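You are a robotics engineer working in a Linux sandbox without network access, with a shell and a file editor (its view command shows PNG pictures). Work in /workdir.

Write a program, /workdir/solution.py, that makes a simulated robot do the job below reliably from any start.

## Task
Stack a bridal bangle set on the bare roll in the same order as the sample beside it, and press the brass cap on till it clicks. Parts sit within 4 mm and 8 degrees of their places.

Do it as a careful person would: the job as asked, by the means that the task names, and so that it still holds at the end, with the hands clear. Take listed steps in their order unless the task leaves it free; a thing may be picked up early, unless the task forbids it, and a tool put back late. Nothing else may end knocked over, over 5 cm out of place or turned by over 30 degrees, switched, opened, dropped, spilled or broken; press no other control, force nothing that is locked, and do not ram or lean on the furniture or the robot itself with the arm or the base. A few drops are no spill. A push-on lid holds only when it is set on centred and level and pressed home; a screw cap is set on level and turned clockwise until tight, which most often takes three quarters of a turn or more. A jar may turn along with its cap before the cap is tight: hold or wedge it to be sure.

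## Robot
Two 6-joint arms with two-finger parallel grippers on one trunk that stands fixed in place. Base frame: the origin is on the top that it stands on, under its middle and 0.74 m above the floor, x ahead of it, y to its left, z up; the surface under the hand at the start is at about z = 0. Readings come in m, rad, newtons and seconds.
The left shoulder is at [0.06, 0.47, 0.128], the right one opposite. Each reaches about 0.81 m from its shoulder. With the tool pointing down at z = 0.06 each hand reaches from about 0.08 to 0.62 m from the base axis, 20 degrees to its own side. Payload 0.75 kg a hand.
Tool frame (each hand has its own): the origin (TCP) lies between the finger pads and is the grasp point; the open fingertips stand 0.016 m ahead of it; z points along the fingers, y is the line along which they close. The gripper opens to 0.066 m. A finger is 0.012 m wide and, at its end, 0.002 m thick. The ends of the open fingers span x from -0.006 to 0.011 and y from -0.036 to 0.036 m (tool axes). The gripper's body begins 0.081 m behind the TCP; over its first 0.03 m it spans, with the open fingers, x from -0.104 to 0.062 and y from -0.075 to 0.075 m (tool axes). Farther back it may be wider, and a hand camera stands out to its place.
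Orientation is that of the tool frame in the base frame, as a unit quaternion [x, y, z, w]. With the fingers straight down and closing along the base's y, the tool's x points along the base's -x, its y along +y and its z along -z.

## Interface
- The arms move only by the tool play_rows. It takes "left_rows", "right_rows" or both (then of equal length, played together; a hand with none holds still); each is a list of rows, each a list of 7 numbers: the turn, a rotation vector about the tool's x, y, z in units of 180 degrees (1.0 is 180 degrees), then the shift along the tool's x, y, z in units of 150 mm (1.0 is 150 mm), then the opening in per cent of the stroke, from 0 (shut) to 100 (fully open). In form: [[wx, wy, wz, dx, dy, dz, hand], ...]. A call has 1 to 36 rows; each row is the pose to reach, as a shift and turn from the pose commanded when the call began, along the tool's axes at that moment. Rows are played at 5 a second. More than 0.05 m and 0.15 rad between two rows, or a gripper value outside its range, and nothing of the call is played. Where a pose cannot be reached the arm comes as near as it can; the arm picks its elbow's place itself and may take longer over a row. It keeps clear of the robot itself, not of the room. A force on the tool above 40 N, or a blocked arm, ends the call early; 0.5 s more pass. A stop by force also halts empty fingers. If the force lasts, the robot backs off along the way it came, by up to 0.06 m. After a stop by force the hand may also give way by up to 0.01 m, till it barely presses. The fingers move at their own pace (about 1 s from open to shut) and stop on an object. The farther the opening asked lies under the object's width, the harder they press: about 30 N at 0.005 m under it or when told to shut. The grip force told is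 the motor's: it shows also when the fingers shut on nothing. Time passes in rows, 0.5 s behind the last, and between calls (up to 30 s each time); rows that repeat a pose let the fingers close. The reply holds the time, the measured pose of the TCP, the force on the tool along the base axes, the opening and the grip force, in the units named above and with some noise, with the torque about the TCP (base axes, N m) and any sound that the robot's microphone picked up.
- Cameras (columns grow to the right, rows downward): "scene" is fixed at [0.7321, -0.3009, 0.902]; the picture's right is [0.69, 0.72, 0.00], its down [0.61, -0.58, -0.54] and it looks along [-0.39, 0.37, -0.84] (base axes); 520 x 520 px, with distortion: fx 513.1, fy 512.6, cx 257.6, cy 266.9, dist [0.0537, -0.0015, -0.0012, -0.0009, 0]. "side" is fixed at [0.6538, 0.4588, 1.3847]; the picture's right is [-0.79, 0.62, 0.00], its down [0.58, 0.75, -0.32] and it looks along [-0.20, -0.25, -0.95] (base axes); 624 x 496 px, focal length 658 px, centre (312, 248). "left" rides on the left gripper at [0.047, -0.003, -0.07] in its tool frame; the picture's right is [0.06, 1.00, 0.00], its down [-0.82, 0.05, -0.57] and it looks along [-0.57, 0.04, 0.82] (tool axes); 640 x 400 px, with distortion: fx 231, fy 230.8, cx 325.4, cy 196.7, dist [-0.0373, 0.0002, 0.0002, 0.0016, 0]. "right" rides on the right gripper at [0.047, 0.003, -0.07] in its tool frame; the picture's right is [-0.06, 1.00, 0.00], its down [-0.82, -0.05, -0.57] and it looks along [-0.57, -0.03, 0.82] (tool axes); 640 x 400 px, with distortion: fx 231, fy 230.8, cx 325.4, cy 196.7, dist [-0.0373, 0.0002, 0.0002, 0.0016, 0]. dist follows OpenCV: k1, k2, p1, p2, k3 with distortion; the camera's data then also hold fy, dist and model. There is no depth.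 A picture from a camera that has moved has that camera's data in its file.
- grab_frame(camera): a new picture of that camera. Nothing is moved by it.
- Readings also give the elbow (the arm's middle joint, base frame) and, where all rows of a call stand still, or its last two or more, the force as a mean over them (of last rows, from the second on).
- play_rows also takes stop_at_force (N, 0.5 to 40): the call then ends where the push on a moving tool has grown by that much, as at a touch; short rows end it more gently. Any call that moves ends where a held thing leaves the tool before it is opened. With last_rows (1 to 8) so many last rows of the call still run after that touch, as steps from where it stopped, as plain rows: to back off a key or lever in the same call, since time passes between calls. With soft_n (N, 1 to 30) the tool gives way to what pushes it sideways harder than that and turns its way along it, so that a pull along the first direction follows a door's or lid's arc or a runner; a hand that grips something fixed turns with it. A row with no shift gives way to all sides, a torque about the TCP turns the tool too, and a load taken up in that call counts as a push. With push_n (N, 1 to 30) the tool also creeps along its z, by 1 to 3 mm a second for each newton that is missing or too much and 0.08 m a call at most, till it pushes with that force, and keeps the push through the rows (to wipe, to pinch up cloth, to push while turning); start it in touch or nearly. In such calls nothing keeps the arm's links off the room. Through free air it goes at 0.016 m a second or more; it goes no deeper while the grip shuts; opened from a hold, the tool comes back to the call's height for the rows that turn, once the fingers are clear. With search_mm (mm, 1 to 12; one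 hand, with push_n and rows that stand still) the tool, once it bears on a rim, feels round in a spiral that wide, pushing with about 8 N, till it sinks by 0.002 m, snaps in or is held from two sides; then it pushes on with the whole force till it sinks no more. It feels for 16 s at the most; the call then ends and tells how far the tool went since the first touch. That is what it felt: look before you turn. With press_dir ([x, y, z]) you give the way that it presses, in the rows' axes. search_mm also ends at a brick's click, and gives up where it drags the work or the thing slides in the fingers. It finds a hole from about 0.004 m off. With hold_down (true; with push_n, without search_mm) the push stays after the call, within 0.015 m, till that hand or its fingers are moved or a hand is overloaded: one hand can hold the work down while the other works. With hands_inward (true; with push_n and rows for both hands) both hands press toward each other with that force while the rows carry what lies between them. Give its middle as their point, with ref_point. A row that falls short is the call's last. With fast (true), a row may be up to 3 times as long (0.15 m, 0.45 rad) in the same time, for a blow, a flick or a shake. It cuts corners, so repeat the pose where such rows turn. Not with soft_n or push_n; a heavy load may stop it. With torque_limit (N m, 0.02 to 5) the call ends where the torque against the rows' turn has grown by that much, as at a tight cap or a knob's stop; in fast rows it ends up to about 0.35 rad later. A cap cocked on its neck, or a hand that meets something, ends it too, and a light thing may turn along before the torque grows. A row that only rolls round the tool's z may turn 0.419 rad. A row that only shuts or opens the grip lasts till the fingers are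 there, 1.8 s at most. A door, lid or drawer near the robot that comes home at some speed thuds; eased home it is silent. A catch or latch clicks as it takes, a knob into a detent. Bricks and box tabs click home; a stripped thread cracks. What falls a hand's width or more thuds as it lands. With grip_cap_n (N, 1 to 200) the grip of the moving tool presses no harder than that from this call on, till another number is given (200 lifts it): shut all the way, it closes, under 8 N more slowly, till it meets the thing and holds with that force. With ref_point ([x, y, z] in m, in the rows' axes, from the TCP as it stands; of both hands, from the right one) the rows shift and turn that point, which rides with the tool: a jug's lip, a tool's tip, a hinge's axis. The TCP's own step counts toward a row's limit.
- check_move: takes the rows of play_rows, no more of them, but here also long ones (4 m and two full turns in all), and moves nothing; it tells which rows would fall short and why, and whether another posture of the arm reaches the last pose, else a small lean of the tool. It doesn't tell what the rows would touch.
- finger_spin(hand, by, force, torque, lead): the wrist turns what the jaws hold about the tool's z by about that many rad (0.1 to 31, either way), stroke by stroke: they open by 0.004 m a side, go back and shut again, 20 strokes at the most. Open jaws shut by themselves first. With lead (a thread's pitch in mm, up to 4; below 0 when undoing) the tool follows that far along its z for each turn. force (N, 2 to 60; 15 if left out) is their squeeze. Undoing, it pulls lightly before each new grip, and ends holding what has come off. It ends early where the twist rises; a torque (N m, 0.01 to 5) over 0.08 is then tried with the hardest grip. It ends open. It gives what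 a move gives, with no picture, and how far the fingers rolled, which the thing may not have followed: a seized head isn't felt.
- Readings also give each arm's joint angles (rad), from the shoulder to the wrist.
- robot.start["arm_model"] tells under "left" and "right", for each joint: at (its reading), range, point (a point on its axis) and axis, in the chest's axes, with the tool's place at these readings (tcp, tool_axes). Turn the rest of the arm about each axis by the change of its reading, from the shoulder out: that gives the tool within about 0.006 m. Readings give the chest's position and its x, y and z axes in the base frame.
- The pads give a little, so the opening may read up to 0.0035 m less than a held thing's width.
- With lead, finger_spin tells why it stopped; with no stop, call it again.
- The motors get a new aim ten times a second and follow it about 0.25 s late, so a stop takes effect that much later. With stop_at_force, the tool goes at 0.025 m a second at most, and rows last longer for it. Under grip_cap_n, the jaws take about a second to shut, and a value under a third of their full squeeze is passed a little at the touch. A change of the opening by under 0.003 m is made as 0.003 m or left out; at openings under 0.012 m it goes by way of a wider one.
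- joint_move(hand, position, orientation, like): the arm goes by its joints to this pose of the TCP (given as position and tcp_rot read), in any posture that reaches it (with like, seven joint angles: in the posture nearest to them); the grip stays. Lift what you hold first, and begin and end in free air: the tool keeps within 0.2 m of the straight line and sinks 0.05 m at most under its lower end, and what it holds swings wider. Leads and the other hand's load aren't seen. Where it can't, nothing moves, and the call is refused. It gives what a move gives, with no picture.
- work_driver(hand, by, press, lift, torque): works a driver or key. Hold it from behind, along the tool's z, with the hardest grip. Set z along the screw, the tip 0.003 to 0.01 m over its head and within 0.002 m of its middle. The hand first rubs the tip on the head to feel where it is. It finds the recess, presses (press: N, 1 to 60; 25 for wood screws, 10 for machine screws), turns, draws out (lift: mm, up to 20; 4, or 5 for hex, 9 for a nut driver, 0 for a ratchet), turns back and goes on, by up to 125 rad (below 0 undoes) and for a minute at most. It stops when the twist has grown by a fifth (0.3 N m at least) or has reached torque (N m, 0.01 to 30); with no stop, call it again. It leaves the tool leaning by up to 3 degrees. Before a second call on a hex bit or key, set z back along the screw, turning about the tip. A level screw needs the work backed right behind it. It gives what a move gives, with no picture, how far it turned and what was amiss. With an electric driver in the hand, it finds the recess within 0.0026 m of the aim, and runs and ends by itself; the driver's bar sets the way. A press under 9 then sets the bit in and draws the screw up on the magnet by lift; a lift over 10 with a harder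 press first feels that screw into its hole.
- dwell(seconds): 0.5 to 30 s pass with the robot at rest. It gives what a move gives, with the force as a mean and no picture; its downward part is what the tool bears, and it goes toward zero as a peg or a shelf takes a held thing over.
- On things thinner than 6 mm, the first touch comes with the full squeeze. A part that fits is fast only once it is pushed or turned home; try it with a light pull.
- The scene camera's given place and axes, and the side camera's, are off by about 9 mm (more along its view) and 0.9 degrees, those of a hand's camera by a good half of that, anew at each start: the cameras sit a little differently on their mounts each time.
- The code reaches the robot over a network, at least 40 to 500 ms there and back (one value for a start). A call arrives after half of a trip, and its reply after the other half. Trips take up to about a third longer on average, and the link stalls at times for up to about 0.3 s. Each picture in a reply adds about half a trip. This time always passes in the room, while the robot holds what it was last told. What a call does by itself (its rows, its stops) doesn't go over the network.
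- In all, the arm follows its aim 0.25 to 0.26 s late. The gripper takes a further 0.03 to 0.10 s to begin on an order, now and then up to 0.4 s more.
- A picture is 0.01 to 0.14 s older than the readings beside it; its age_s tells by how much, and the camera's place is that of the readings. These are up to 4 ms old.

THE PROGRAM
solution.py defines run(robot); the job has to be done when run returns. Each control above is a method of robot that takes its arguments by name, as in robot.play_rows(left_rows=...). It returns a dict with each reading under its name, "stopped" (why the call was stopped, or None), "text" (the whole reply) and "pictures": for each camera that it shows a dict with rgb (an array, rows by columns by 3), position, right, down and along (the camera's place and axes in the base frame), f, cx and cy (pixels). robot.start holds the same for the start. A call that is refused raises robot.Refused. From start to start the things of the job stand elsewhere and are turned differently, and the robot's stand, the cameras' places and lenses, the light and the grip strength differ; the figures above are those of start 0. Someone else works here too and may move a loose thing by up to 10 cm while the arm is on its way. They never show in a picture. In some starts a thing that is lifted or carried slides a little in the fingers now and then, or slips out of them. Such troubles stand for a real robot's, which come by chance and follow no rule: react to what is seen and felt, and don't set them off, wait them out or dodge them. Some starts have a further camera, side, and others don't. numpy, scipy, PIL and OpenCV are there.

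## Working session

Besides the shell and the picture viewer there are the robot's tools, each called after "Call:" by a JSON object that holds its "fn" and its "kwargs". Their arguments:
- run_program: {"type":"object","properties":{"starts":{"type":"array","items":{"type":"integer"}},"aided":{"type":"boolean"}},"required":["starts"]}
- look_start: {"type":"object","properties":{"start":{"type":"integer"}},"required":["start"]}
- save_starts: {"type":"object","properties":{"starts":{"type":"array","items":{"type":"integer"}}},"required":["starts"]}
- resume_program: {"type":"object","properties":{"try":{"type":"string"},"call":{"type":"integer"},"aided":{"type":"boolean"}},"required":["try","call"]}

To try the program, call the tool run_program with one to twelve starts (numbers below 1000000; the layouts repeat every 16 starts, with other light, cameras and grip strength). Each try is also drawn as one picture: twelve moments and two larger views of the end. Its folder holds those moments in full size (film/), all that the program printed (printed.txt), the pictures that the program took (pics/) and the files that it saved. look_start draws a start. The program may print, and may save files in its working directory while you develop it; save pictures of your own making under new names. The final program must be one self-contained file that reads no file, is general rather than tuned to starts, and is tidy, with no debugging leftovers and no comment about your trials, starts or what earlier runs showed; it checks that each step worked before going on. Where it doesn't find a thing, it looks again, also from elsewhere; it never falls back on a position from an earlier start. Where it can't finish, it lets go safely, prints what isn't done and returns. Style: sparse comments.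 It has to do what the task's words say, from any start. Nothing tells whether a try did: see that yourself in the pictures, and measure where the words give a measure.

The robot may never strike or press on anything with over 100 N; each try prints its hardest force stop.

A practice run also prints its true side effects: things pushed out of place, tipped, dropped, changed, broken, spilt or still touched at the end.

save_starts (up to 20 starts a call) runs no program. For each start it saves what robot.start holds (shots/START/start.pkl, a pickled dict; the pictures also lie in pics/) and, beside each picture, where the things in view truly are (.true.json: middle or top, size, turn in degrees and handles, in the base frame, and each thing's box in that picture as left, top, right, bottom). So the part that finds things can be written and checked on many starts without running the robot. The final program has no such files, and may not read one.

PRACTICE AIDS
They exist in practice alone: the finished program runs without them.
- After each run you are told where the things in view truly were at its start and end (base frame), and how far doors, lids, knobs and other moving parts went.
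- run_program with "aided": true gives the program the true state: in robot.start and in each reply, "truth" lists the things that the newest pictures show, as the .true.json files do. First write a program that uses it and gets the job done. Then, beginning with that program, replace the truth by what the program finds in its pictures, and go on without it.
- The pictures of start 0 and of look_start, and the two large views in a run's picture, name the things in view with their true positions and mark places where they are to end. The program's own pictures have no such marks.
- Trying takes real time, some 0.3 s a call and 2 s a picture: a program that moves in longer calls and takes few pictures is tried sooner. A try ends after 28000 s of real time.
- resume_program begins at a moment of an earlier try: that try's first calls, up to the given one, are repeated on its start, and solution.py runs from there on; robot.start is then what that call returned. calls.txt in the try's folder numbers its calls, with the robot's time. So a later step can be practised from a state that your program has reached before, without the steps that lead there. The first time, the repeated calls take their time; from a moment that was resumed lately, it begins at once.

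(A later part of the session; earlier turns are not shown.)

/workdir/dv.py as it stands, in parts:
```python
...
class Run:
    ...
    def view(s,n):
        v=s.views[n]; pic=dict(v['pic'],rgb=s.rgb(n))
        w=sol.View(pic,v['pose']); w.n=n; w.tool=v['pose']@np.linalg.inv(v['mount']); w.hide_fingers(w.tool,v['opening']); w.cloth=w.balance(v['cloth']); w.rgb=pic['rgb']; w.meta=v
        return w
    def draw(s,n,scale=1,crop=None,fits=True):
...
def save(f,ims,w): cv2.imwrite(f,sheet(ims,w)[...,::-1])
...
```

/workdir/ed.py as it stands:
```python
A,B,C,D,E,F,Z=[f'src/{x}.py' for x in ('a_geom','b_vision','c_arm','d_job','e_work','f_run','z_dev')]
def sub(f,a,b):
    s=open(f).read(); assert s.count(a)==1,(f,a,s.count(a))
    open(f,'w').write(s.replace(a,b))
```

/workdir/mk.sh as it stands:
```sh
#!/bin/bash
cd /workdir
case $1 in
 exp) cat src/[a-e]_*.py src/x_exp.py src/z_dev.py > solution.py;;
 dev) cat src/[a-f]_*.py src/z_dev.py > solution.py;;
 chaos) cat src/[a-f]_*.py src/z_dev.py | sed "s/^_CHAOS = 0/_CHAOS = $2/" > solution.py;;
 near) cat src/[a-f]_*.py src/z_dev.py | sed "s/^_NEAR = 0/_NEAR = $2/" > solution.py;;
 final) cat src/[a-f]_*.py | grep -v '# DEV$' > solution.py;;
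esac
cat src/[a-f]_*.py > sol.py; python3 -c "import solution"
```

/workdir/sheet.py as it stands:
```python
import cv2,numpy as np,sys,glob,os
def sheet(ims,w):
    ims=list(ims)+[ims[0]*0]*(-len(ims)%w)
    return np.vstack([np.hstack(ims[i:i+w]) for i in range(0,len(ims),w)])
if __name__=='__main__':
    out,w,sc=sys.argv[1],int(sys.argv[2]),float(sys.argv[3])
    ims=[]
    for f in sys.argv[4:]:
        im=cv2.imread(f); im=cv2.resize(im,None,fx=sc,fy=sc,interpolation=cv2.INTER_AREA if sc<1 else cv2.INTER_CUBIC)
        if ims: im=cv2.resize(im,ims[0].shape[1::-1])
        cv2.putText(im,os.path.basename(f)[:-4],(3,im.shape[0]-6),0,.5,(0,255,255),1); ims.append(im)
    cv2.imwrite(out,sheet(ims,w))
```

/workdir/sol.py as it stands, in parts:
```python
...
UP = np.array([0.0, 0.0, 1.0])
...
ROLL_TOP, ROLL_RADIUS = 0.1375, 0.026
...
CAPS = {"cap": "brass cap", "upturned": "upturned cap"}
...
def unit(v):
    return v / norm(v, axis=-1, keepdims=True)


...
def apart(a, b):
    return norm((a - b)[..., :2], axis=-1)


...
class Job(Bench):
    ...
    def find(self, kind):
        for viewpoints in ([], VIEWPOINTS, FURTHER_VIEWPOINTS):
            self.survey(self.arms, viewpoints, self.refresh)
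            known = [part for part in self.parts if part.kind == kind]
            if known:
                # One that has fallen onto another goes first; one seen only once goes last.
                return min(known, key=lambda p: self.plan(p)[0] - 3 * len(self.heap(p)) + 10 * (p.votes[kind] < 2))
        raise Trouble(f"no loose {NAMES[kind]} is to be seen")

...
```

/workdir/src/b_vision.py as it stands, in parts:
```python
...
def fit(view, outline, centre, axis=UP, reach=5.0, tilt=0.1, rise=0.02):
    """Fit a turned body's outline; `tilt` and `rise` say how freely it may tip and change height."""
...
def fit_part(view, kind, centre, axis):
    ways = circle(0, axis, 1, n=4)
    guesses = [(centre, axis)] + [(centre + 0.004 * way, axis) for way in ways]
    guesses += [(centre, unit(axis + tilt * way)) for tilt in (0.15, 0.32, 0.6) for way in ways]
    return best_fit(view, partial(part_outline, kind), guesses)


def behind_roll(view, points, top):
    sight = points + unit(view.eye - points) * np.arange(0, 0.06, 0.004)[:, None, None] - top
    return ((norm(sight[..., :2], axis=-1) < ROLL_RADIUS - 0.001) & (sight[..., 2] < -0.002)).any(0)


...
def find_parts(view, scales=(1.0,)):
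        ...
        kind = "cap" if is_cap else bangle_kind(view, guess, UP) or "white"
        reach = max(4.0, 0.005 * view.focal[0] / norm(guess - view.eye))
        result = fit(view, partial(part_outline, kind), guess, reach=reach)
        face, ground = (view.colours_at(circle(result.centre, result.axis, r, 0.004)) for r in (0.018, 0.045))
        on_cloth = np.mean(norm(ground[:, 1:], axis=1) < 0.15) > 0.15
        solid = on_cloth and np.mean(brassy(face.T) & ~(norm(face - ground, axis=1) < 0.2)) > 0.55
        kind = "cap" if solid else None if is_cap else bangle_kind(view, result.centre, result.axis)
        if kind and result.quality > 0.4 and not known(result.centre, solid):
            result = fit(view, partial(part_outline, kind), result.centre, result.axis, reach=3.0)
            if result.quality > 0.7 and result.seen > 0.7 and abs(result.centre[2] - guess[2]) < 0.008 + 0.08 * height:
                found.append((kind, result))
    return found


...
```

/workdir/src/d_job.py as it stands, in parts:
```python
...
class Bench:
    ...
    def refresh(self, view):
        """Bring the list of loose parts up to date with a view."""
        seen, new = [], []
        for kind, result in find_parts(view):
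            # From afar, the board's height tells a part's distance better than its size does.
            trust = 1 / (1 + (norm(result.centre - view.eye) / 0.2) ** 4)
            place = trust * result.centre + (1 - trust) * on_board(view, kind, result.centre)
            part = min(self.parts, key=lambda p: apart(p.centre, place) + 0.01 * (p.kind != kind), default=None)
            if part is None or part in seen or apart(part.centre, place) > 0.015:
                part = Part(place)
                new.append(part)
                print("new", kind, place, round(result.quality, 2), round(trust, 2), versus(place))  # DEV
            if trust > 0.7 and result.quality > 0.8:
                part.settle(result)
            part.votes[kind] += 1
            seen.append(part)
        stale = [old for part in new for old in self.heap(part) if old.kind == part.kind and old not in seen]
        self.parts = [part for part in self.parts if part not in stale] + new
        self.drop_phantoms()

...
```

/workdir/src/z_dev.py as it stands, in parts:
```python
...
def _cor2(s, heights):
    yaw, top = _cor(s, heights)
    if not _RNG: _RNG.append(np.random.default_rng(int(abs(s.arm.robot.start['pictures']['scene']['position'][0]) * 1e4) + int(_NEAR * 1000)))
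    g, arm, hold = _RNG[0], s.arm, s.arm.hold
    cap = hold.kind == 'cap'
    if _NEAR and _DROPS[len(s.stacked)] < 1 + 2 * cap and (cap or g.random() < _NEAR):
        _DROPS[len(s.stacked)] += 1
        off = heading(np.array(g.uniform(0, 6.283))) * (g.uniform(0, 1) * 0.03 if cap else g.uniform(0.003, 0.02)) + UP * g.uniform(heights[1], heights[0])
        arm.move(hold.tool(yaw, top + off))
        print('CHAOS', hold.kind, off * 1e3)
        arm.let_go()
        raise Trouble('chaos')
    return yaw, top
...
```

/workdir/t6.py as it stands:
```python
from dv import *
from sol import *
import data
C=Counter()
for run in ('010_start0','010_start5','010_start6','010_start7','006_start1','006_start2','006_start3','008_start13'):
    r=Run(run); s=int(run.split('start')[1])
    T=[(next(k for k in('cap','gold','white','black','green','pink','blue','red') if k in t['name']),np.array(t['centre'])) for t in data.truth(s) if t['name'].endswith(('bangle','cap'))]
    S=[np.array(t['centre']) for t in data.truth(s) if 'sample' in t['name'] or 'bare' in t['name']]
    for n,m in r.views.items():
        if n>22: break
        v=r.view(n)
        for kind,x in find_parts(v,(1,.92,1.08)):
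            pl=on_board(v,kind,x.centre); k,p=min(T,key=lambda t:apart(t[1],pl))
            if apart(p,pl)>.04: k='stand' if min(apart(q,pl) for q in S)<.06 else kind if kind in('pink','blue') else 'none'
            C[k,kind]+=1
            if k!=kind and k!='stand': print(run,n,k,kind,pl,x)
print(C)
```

View /workdir/v/o.png

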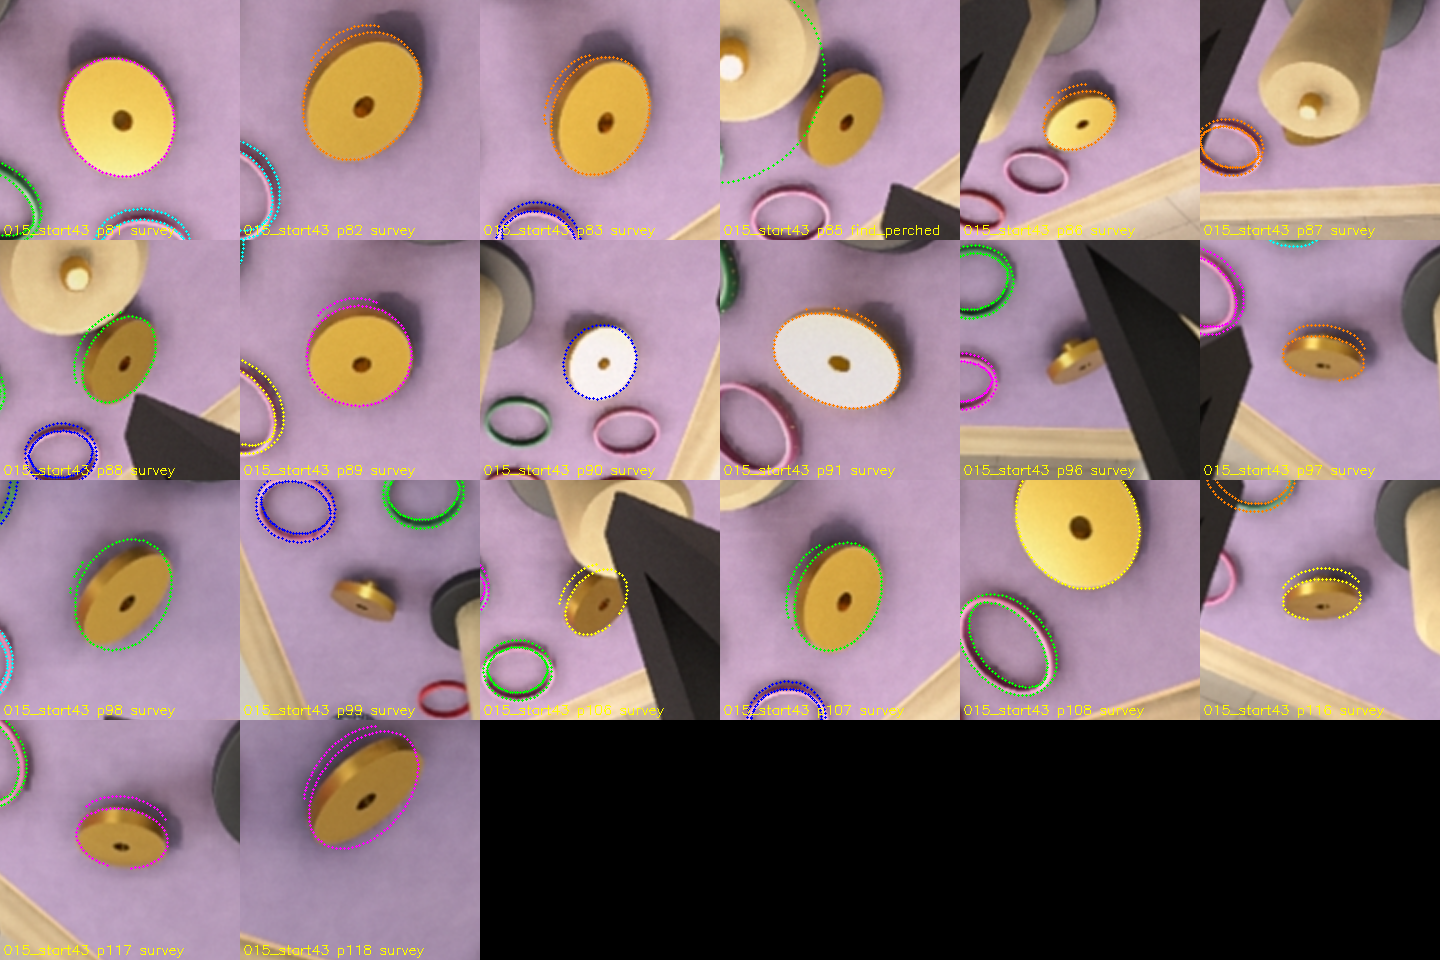

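```bash
cd /workdir && python3 - <<'EOF'
from ed import *
sub(E,'if part.kind == kind]','if part.kind in (CAPS if kind == "cap" else [kind])]')
sub(E,'10 * (p.votes[kind] < 2))','10 * (p.votes[p.kind] < 2))')
sub(B,'''            result = fit(view, partial(part_outline, kind), result.centre, result.axis, reach=3.0)
''','''            if solid:
                result = fit_part(view, kind, result.centre, UP)
            result = fit(view, partial(part_outline, kind), result.centre, result.axis, reach=3.0)
''')
sub(B,'''def behind_roll(view, points, top):
    sight = points + unit(view.eye - points) * np.arange(0, 0.06, 0.004)[:, None, None] - top
    return ((norm(sight[..., :2], axis=-1) < ROLL_RADIUS - 0.001) & (sight[..., 2] < -0.002)).any(0)
''','''def behind_column(view, points, top):
    sight = np.linspace(points, view.eye, 50)
    return ((apart(sight, top) < ROLL_RADIUS - 0.001) & (sight[..., 2] < top[2] - 0.002)).any(0)
''')
s=open(B).read(); open(B,'w').write(s.replace('behind_roll','behind_column'))
sub(D,'''            part = min(self.parts, key=lambda p: apart(p.centre, place) + 0.01''','''            if any(behind_column(view, place, top + 0.02 * UP) for top in (self.roll, self.sample)):
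                continue
            part = min(self.parts, key=lambda p: apart(p.centre, place) + 0.01''')
sub(Z,'< 1 + 2 * cap and','< 1 + cap and')
sub(Z,'(g.uniform(0, 1) * 0.03 if cap','(g.uniform(0, 1) * 0.02 if cap')
EOF
./mk.sh near 9; python3 t6.py | tail -5
```

```text
010_start0 12 none gold [0.2055 0.2825 0.015 ] Fit(centre=array([0.2434, 0.3083, 0.0564]), axis=array([-0.1151, -0.0752,  0.9905]), quality=np.float64(0.7304964539007093), seen=1.0)
010_start6 7 none cap [0.3109 0.3164 0.0135] Fit(centre=array([0.3124, 0.319 , 0.0097]), axis=array([-0.429 , -0.0603,  0.9013]), quality=np.float64(0.7407407407407407), seen=0.7397260273972602)
Counter({('red', 'red'): 188, ('green', 'green'): 98, ('black', 'black'): 79, ('pink', 'pink'): 78, ('gold', 'gold'): 69, ('white', 'white'): 66, ('cap', 'cap'): 66, ('blue', 'blue'): 40, ('stand', 'gold'): 5, ('stand', 'white'): 4, ('none', 'gold'): 1, ('none', 'cap'): 1, ('stand', 'cap'): 1})
```

Call:
{"fn": "run_program", "kwargs": {"starts": [41,43,45,47], "aided": true}}

```text
start 41: the program ran to its end; ended at 1324 s after 539 calls; force stops 0; side effects: none; picture: runs/016_start41/film.png
truly, at the start (base frame, m): bare bangle roll middle [0.32, 0.073, 0.078], turned 90.0 degrees; beaded gold bangle middle [0.252, -0.074, 0.015], turned -173.0 degrees; red bangle middle [0.47, 0.449, 0.013], turned 163.0 degrees; carved white bangle middle [0.509, -0.277, 0.014], turned -86.0 degrees; red bangle middle [0.363, 0.203, 0.013], turned 90.0 degrees; green bangle middle [0.361, -0.057, 0.013], turned 90.0 degrees; studded black bangle middle [0.515, 0.155, 0.014], turned 169.0 degrees; studded black bangle middle [0.242, -0.219, 0.014], turned -77.0 degrees; green bangle middle [0.353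, 0.323, 0.013], turned -77.0 degrees; red bangle middle [0.387, -0.172, 0.013], turned -163.0 degrees; carved white bangle middle [0.369, 0.417, 0.014], turned 155.0 degrees; red bangle middle [0.503, -0.168, 0.013], turned 133.0 degrees; beaded gold bangle middle [0.482, 0.3, 0.015], turned 126.0 degrees; brass roll cap middle [0.42, 0.119, 0.021], turned 64.0 degrees; sample bangle set middle [0.246, 0.234, 0.085], turned 90.0 degrees; purple work board middle [0.35, 0.073, 0.005], turned 90.0 degrees
truly, at the end (base frame, m): bare bangle roll middle [0.32, 0.073, 0.078], turned 90.0 degrees; beaded gold bangle middle [0.252, -0.074, 0.015], turned -173.0 degrees; red bangle middle [0.47, 0.449, 0.013], turned 163.0 degrees; carved white bangle middle [0.509, -0.277, 0.014], turned -86.0 degrees; red bangle middle [0.363, 0.203, 0.013], turned 90.0 degrees; green bangle middle [0.361, -0.057, 0.013], turned 90.0 degrees; studded black bangle middle [0.515, 0.155, 0.014], turned 169.0 degrees; studded black bangle middle [0.242, -0.219, 0.014], turned -77.0 degrees; green bangle middle [0.353, 0.323, 0.013], turned -77.0 degrees; red bangle middle [0.387, -0.172, 0.013], turned -163.0 degrees; carved white bangle middle [0.369, 0.417, 0.014], turned 155.0 degrees; red bangle middle [0.503, -0.168, 0.013], turned 133.0 degrees; beaded gold bangle middle [0.482, 0.3, 0.015], turned 126.0 degrees; brass roll cap middle [0.189, 0.014, 0.021], turned 156.0 degrees; boxed cuff middle [0.235, -0.645, 0.034], turned 180.0 degrees; blue bangle middle [0.359, -0.253, 0.013], turned 90.0 degrees
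[c68 p28] CHAOS cap [-7.175  -5.5541 29.0341]
[c69 p28] Trying again: chaos.
[c122 p52] Trying again: the brass cap is not where it was.
[c216 p96] Trying again: the brass cap is not where it was.
[c230 p102] Trying again: the brass cap is not where it was.
[c243 p107] Trying again: the brass cap is not where it was.
[c334 p150] Trying again: the brass cap is not where it was.
[c425 p193] Trying again: the brass cap is not where it was.
[c516 p236] Trying again: the brass cap is not where it was.
[c529 p241] Trying again: the brass cap is not where it was.
[c537 p244] Not done: too many attempts failed. Still to go on the roll: all bangles, brass cap.
[c539 p244] real 947 cpu 178

start 43: the program ran to its end; ended at 336 s after 148 calls; force stops 0; side effects: none; picture: runs/016_start43/film.png
truly, at the start (base frame, m): bare bangle roll middle [0.323, 0.066, 0.078], turned 91.0 degrees; beaded gold bangle middle [0.262, -0.034, 0.015], turned -14.0 degrees; red bangle middle [0.389, 0.489, 0.013], turned -101.0 degrees; carved white bangle middle [0.508, -0.318, 0.014], turned -141.0 degrees; red bangle middle [0.363, 0.196, 0.013], turned 91.0 degrees; green bangle middle [0.366, -0.064, 0.013], turned 91.0 degrees; studded black bangle middle [0.472, 0.24, 0.014], turned -180.0 degrees; studded black bangle middle [0.27, -0.163, 0.014], turned 91.0 degrees; green bangle middle [0.362, 0.294, 0.013], turned 91.0 degrees; red bangle middle [0.368, -0.162, 0.013], turned 91.0 degrees; carved white bangle middle [0.361, 0.392, 0.014], turned 91.0 degrees; red bangle middle [0.475, -0.16, 0.013], turned 82.0 degrees; beaded gold bangle middle [0.515, 0.33, 0.015], turned -19.0 degrees; brass roll cap middle [0.429, 0.066, 0.021], turned -158.0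 degrees; sample bangle set middle [0.246, 0.225, 0.085], turned 91.0 degrees; purple work board middle [0.353, 0.066, 0.005], turned 91.0 degrees
truly, at the end (base frame, m): bare bangle roll middle [0.323, 0.065, 0.078], turned 91.0 degrees; beaded gold bangle middle [0.262, -0.034, 0.015], turned -14.0 degrees; red bangle middle [0.389, 0.489, 0.013], turned -101.0 degrees; carved white bangle middle [0.508, -0.318, 0.014], turned -141.0 degrees; red bangle middle [0.37, 0.211, 0.013], turned 94.0 degrees; green bangle middle [0.366, -0.064, 0.013], turned 91.0 degrees; studded black bangle middle [0.472, 0.24, 0.014], turned -180.0 degrees; studded black bangle middle [0.27, -0.163, 0.014], turned 91.0 degrees; green bangle middle [0.362, 0.294, 0.013], turned 91.0 degrees; red bangle middle [0.368, -0.162, 0.013], turned 91.0 degrees; carved white bangle middle [0.361, 0.392, 0.014], turned 91.0 degrees; red bangle middle [0.476, -0.16, 0.013], turned 82.0 degrees; beaded gold bangle middle [0.515, 0.33, 0.015], turned -19.0 degrees; brass roll cap middle [0.323, 0.065, 0.15], turned -57.0 degrees; boxed cuff middle [0.235, -0.645, 0.034], turned 180.0 degrees; blue bangle middle [0.369, -0.26, 0.013], turned 91.0 degrees
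[c69 p28] CHAOS cap [ 2.3315 16.832  27.6327]
[c70 p28] Trying again: chaos.
[c97 p38] CHAOS cap [12.3733 -9.4985 29.9016]
[c98 p38] Trying again: chaos.
[c147 p54] Done: the bangles match the sample, and the cap clicked home.
[c148 p54] real 281 cpu 43

start 45: the program ran to its end; ended at 459 s after 191 calls; force stops 0; side effects: none; picture: runs/016_start45/film.png
truly, at the start (base frame, m): bare bangle roll middle [0.312, 0.097, 0.078], turned 67.0 degrees; beaded gold bangle middle [0.257, -0.011, 0.015], turned 87.0 degrees; red bangle middle [0.501, 0.482, 0.013], turned 48.0 degrees; carved white bangle middle [0.515, -0.205, 0.011], turned -169.0 degrees; red bangle middle [0.361, 0.236, 0.013], turned 174.0 degrees; green bangle middle [0.358, -0.03, 0.013], turned 175.0 degrees; studded black bangle middle [0.453, 0.194, 0.014], turned -45.0 degrees; studded black bangle middle [0.275, -0.091, 0.014], turned -178.0 degrees; green bangle middle [0.372, 0.342, 0.013], turned 87.0 degrees; red bangle middle [0.35, -0.113, 0.013], turned 87.0 degrees; carved white bangle middle [0.351, 0.475, 0.014], turned 118.0 degrees; red bangle middle [0.515, -0.102, 0.012], turned -84.0 degrees; beaded gold bangle middle [0.527, 0.344, 0.015], turned -103.0 degrees; brass roll cap middle [0.521, 0.091, 0.02], turned -84.0 degrees; sample bangle set middle [0.252, 0.28, 0.085], turned 87.0 degrees; blue bangle middle [0.345, -0.211, 0.013], turned 87.0 degrees
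truly, at the end (base frame, m): bare bangle roll middle [0.311, 0.096, 0.078], turned 67.0 degrees; beaded gold bangle middle [0.256, -0.011, 0.015], turned 87.0 degrees; red bangle middle [0.501, 0.482, 0.013], turned 48.0 degrees; carved white bangle middle [0.515, -0.205, 0.011], turned -169.0 degrees; red bangle middle [0.361, 0.236, 0.013], turned 174.0 degrees; green bangle middle [0.358, -0.03, 0.013], turned 175.0 degrees; studded black bangle middle [0.453, 0.194, 0.014], turned -45.0 degrees; studded black bangle middle [0.275, -0.091, 0.014], turned -178.0 degrees; green bangle middle [0.372, 0.342, 0.013], turned 87.0 degrees; red bangle middle [0.35, -0.114, 0.013], turned 87.0 degrees; carved white bangle middle [0.351, 0.475, 0.014], turned 118.0 degrees; red bangle middle [0.515, -0.103, 0.011], turned -84.0 degrees; beaded gold bangle middle [0.527, 0.344, 0.015], turned -103.0 degrees; brass roll cap middle [0.311, 0.096, 0.15], turned -157.0 degrees; sample bangle set middle [0.252, 0.28, 0.085], turned 87.0 degrees; boxed cuff middle [0.235, -0.645, 0.034], turned 180.0 degrees
[c68 p28] CHAOS cap [10.3132  1.7513 31.2085]
[c69 p28] Trying again: chaos.
[c97 p38] CHAOS cap [ 5.8229 -6.7267 24.9902]
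[c98 p38] Trying again: chaos.
[c114 p44] Trying again: the brass cap is not where it was.
[c146 p54] Trying again: the upturned cap needs another hold to go on the roll.
[c190 p65] Done: the bangles match the sample, and the cap clicked home.
[c191 p65] real 373 cpu 49

start 47: the program ran to its end; ended at 648 s after 293 calls; force stops 0; side effects: none; picture: runs/016_start47/film.png
truly, at the start (base frame, m): bare bangle roll middle [0.31, 0.024, 0.078], turned 88.0 degrees; beaded gold bangle middle [0.226, -0.1, 0.015], turned 0.0 degrees; red bangle middle [0.501, 0.427, 0.012], turned 0.0 degrees; carved white bangle middle [0.478, -0.325, 0.014], turned 64.0 degrees; red bangle middle [0.356, 0.166, 0.013], turned -167.0 degrees; green bangle middle [0.328, -0.084, 0.013], turned 125.0 degrees; studded black bangle middle [0.498, 0.128, 0.014], turned 114.0 degrees; studded black bangle middle [0.236, -0.223, 0.014], turned 132.0 degrees; green bangle middle [0.358, 0.251, 0.013], turned 88.0 degrees; red bangle middle [0.346, -0.205, 0.013], turned 88.0 degrees; carved white bangle middle [0.351, 0.429, 0.014], turned 135.0 degrees; red bangle middle [0.479, -0.23, 0.013], turned 74.0 degrees; beaded gold bangle middle [0.453, 0.222, 0.015], turned 5.0 degrees; brass roll cap middle [0.464, 0.039, 0.021], turned -107.0 degrees; sample bangle set middle [0.24, 0.186, 0.085], turned 88.0 degrees; purple work board middle [0.34, 0.023, 0.005], turned 88.0 degrees
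truly, at the end (base frame, m): bare bangle roll middle [0.31, 0.023, 0.078], turned 88.0 degrees; beaded gold bangle middle [0.226, -0.1, 0.015], turned 0.0 degrees; red bangle middle [0.501, 0.427, 0.012], turned 1.0 degrees; carved white bangle middle [0.478, -0.326, 0.014], turned 64.0 degrees; red bangle middle [0.356, 0.166, 0.013], turned -167.0 degrees; green bangle middle [0.333, -0.087, 0.013], turned 128.0 degrees; studded black bangle middle [0.498, 0.128, 0.014], turned 114.0 degrees; studded black bangle middle [0.236, -0.223, 0.014], turned 132.0 degrees; green bangle middle [0.358, 0.251, 0.013], turned 88.0 degrees; red bangle middle [0.346, -0.205, 0.013], turned 88.0 degrees; carved white bangle middle [0.351, 0.429, 0.014], turned 135.0 degrees; red bangle middle [0.478, -0.231, 0.013], turned 74.0 degrees; beaded gold bangle middle [0.453, 0.222, 0.015], turned 5.0 degrees; brass roll cap middle [0.31, 0.023, 0.15], turned 39.0 degrees; blue bangle middle [0.343, -0.303, 0.013], turned 88.0 degrees; boxed cuff middle [0.235, -0.695, 0.034], turned 180.0 degrees
[c70 p28] CHAOS cap [ 4.5108  2.8633 25.3529]
[c71 p28] Trying again: chaos.
[c100 p38] Trying again: the upturned cap needs another hold to go on the roll.
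[c133 p48] CHAOS cap [ -5.7228 -18.0944  33.9953]
[c134 p48] Trying again: chaos.
[c151 p54] Trying again: the brass cap is not where it was.
[c181 p64] Trying again: the upturned cap needs another hold to go on the roll.
[c212 p74] Trying again: the upturned cap needs another hold to go on the roll.
[c250 p84] Trying again: the upturned cap needs another hold to go on the roll.
[c292 p95] Done: the bangles match the sample, and the cap clicked home.
[c293 p95] real 537 cpu 66
```

```bash
cd /workdir; for s in 41 45 47; do echo == $s; grep -E "new cap|not where" -B1 runs/016_start$s/dev.txt | grep -E "new cap|sight cap" | cut -c1-150 | head -22; done; python3 - <<'E'
from dv import *
ims=[]
for s in (41,45,47):
    r=Run(f'016_start{s}')
    ns=[int(l.split()[1][1:-1]) for l in open(r.dir+'/dev.txt') if 'not where' in l]
    ims+=[r.draw(n,1.25,(200,0,450,200)) for n in ns]
save('v/o.png',ims,5)
E
```

```text
== 41
[c107 p45] new cap [0.1858 0.0119 0.0181] 0.73 0.19 <brass roll cap err [-3.2 -2.1 -2.9] tilt 125>
[c122 p52] sight cap [0.2494 0.791  7.3211] [0.186  0.0127 0.0254] [0.5209 0.5941 0.6129] 0.58 1.0
[c175 p76] new cap [0.1833 0.0035 0.0154] 0.84 0.12 <brass roll cap err [ -5.7 -10.5  -5.6] tilt 125>
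[c216 p96] sight cap [ 1.3152 -1.3559 -1.8409] [0.1879 0.0103 0.0232] [ 0.5354 -0.0422  0.8436] 0.44 0.91
[c219 p97] new cap [0.181  0.0126 0.0166] 0.74 0.18 <brass roll cap err [-8.  -1.4 -4.4] tilt 125>
[c230 p102] sight cap [  7.2413  -6.0555 -10.2401] [0.1883 0.0066 0.0063] [0.3731 0.516  0.7711] 0.47 1.0
[c235 p104] new cap [0.1873 0.0103 0.0182] 0.73 0.24 <brass roll cap err [-1.7 -3.7 -2.8] tilt 125>
[c243 p107] sight cap [-1.3627  2.5041  8.2572] [0.186  0.0128 0.0265] [-0.7518  0.0328  0.6585] 0.56 1.0
[c296 p131] new cap [0.1834 0.0036 0.0153] 0.85 0.12 <brass roll cap err [ -5.6 -10.4  -5.7] tilt 125>
[c334 p150] sight cap [3.3083 8.09   8.8485] [0.1867 0.0116 0.0242] [0.4909 0.5227 0.697 ] 0.58 1.0
[c387 p174] new cap [0.1875 0.0057 0.0153] 0.79 0.12 <brass roll cap err [-1.5 -8.3 -5.7] tilt 125>
[c425 p193] sight cap [-1.2875  6.1818 10.1469] [0.1862 0.0119 0.0254] [-0.7505  0.0448  0.6594] 0.57 1.0
[c478 p217] new cap [0.1833 0.0037 0.0152] 0.88 0.12 <brass roll cap err [ -5.7 -10.3  -5.8] tilt 125>
[c516 p236] sight cap [ 2.8898  8.9879 10.8583] [0.1862 0.0126 0.0261] [0.4996 0.5414 0.6762] 0.57 1.0
[c519 p237] new cap [0.1862 0.0087 0.0167] 0.89 0.19 <brass roll cap err [-2.8 -5.3 -4.3] tilt 125>
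[c529 p241] sight cap [-0.5623  4.2432 10.4424] [0.1856 0.013  0.0272] [-0.7543  0.0291  0.6559] 0.57 1.0
== 45
[c74 p30] new cap [0.5202 0.1082 0.013 ] 1.0 0.07 <brass roll cap err [-8.8 -1.8 -5. ] tilt 15>
[c101 p39] new cap [0.4056 0.0446 0.015 ] 1.0 0.12 <brass roll cap err [-4.4 -2.4 -7. ] tilt 147>
[c114 p44] sight cap [-3.349  -0.9247 14.0997] [0.4023 0.0436 0.0291] [-0.2816  0.3345  0.8993] 0.56 1.0
[c117 p45] new cap [0.4038 0.0521 0.016 ] 0.8 0.16 <brass roll cap err [-6.2  5.1 -6. ] tilt 147>
[c154 p55] new cap [0.4116 0.0389 0.0133] 0.96 0.14 <brass roll cap err [-6.4 -1.1 -7.7] tilt 0>
== 47
[c74 p29] new cap [0.3749 0.0975 0.0154] 1.0 0.17 <brass roll cap err [-2.1 -3.5 -6.6] tilt 147>
[c108 p39] new cap [0.4229 0.0151 0.0143] 0.93 0.14 <brass roll cap err [-2.1 -3.9 -6.7] tilt 0>
[c139 p50] new cap [ 0.2981 -0.0549  0.0158] 0.9 0.2 <brass roll cap err [ 0.1 -3.9 -6.2] tilt 149>
[c151 p54] sight cap [-0.0469 -2.4875 12.5466] [ 0.2981 -0.0574  0.0284] [0.2648 0.3058 0.9145] 0.57 1.0
[c154 p55] new cap [ 0.2963 -0.0502  0.0156] 0.81 0.16 <brass roll cap err [-1.7  0.8 -6.4] tilt 149>
[c187 p65] new cap [ 0.3064 -0.0534  0.0156] 1.0 0.17 <brass roll cap err [-2.6 -0.4 -5.4] tilt 180>
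[c222 p76] new cap [ 0.4187 -0.0071  0.0173] 0.83 0.23 <brass roll cap err [-0.3 -0.1 -4.7] tilt 147>
[c258 p85] new cap [ 0.4333 -0.0281  0.0134] 1.0 0.14 <brass roll cap err [-1.7 -6.1 -7.6] tilt 0>
```

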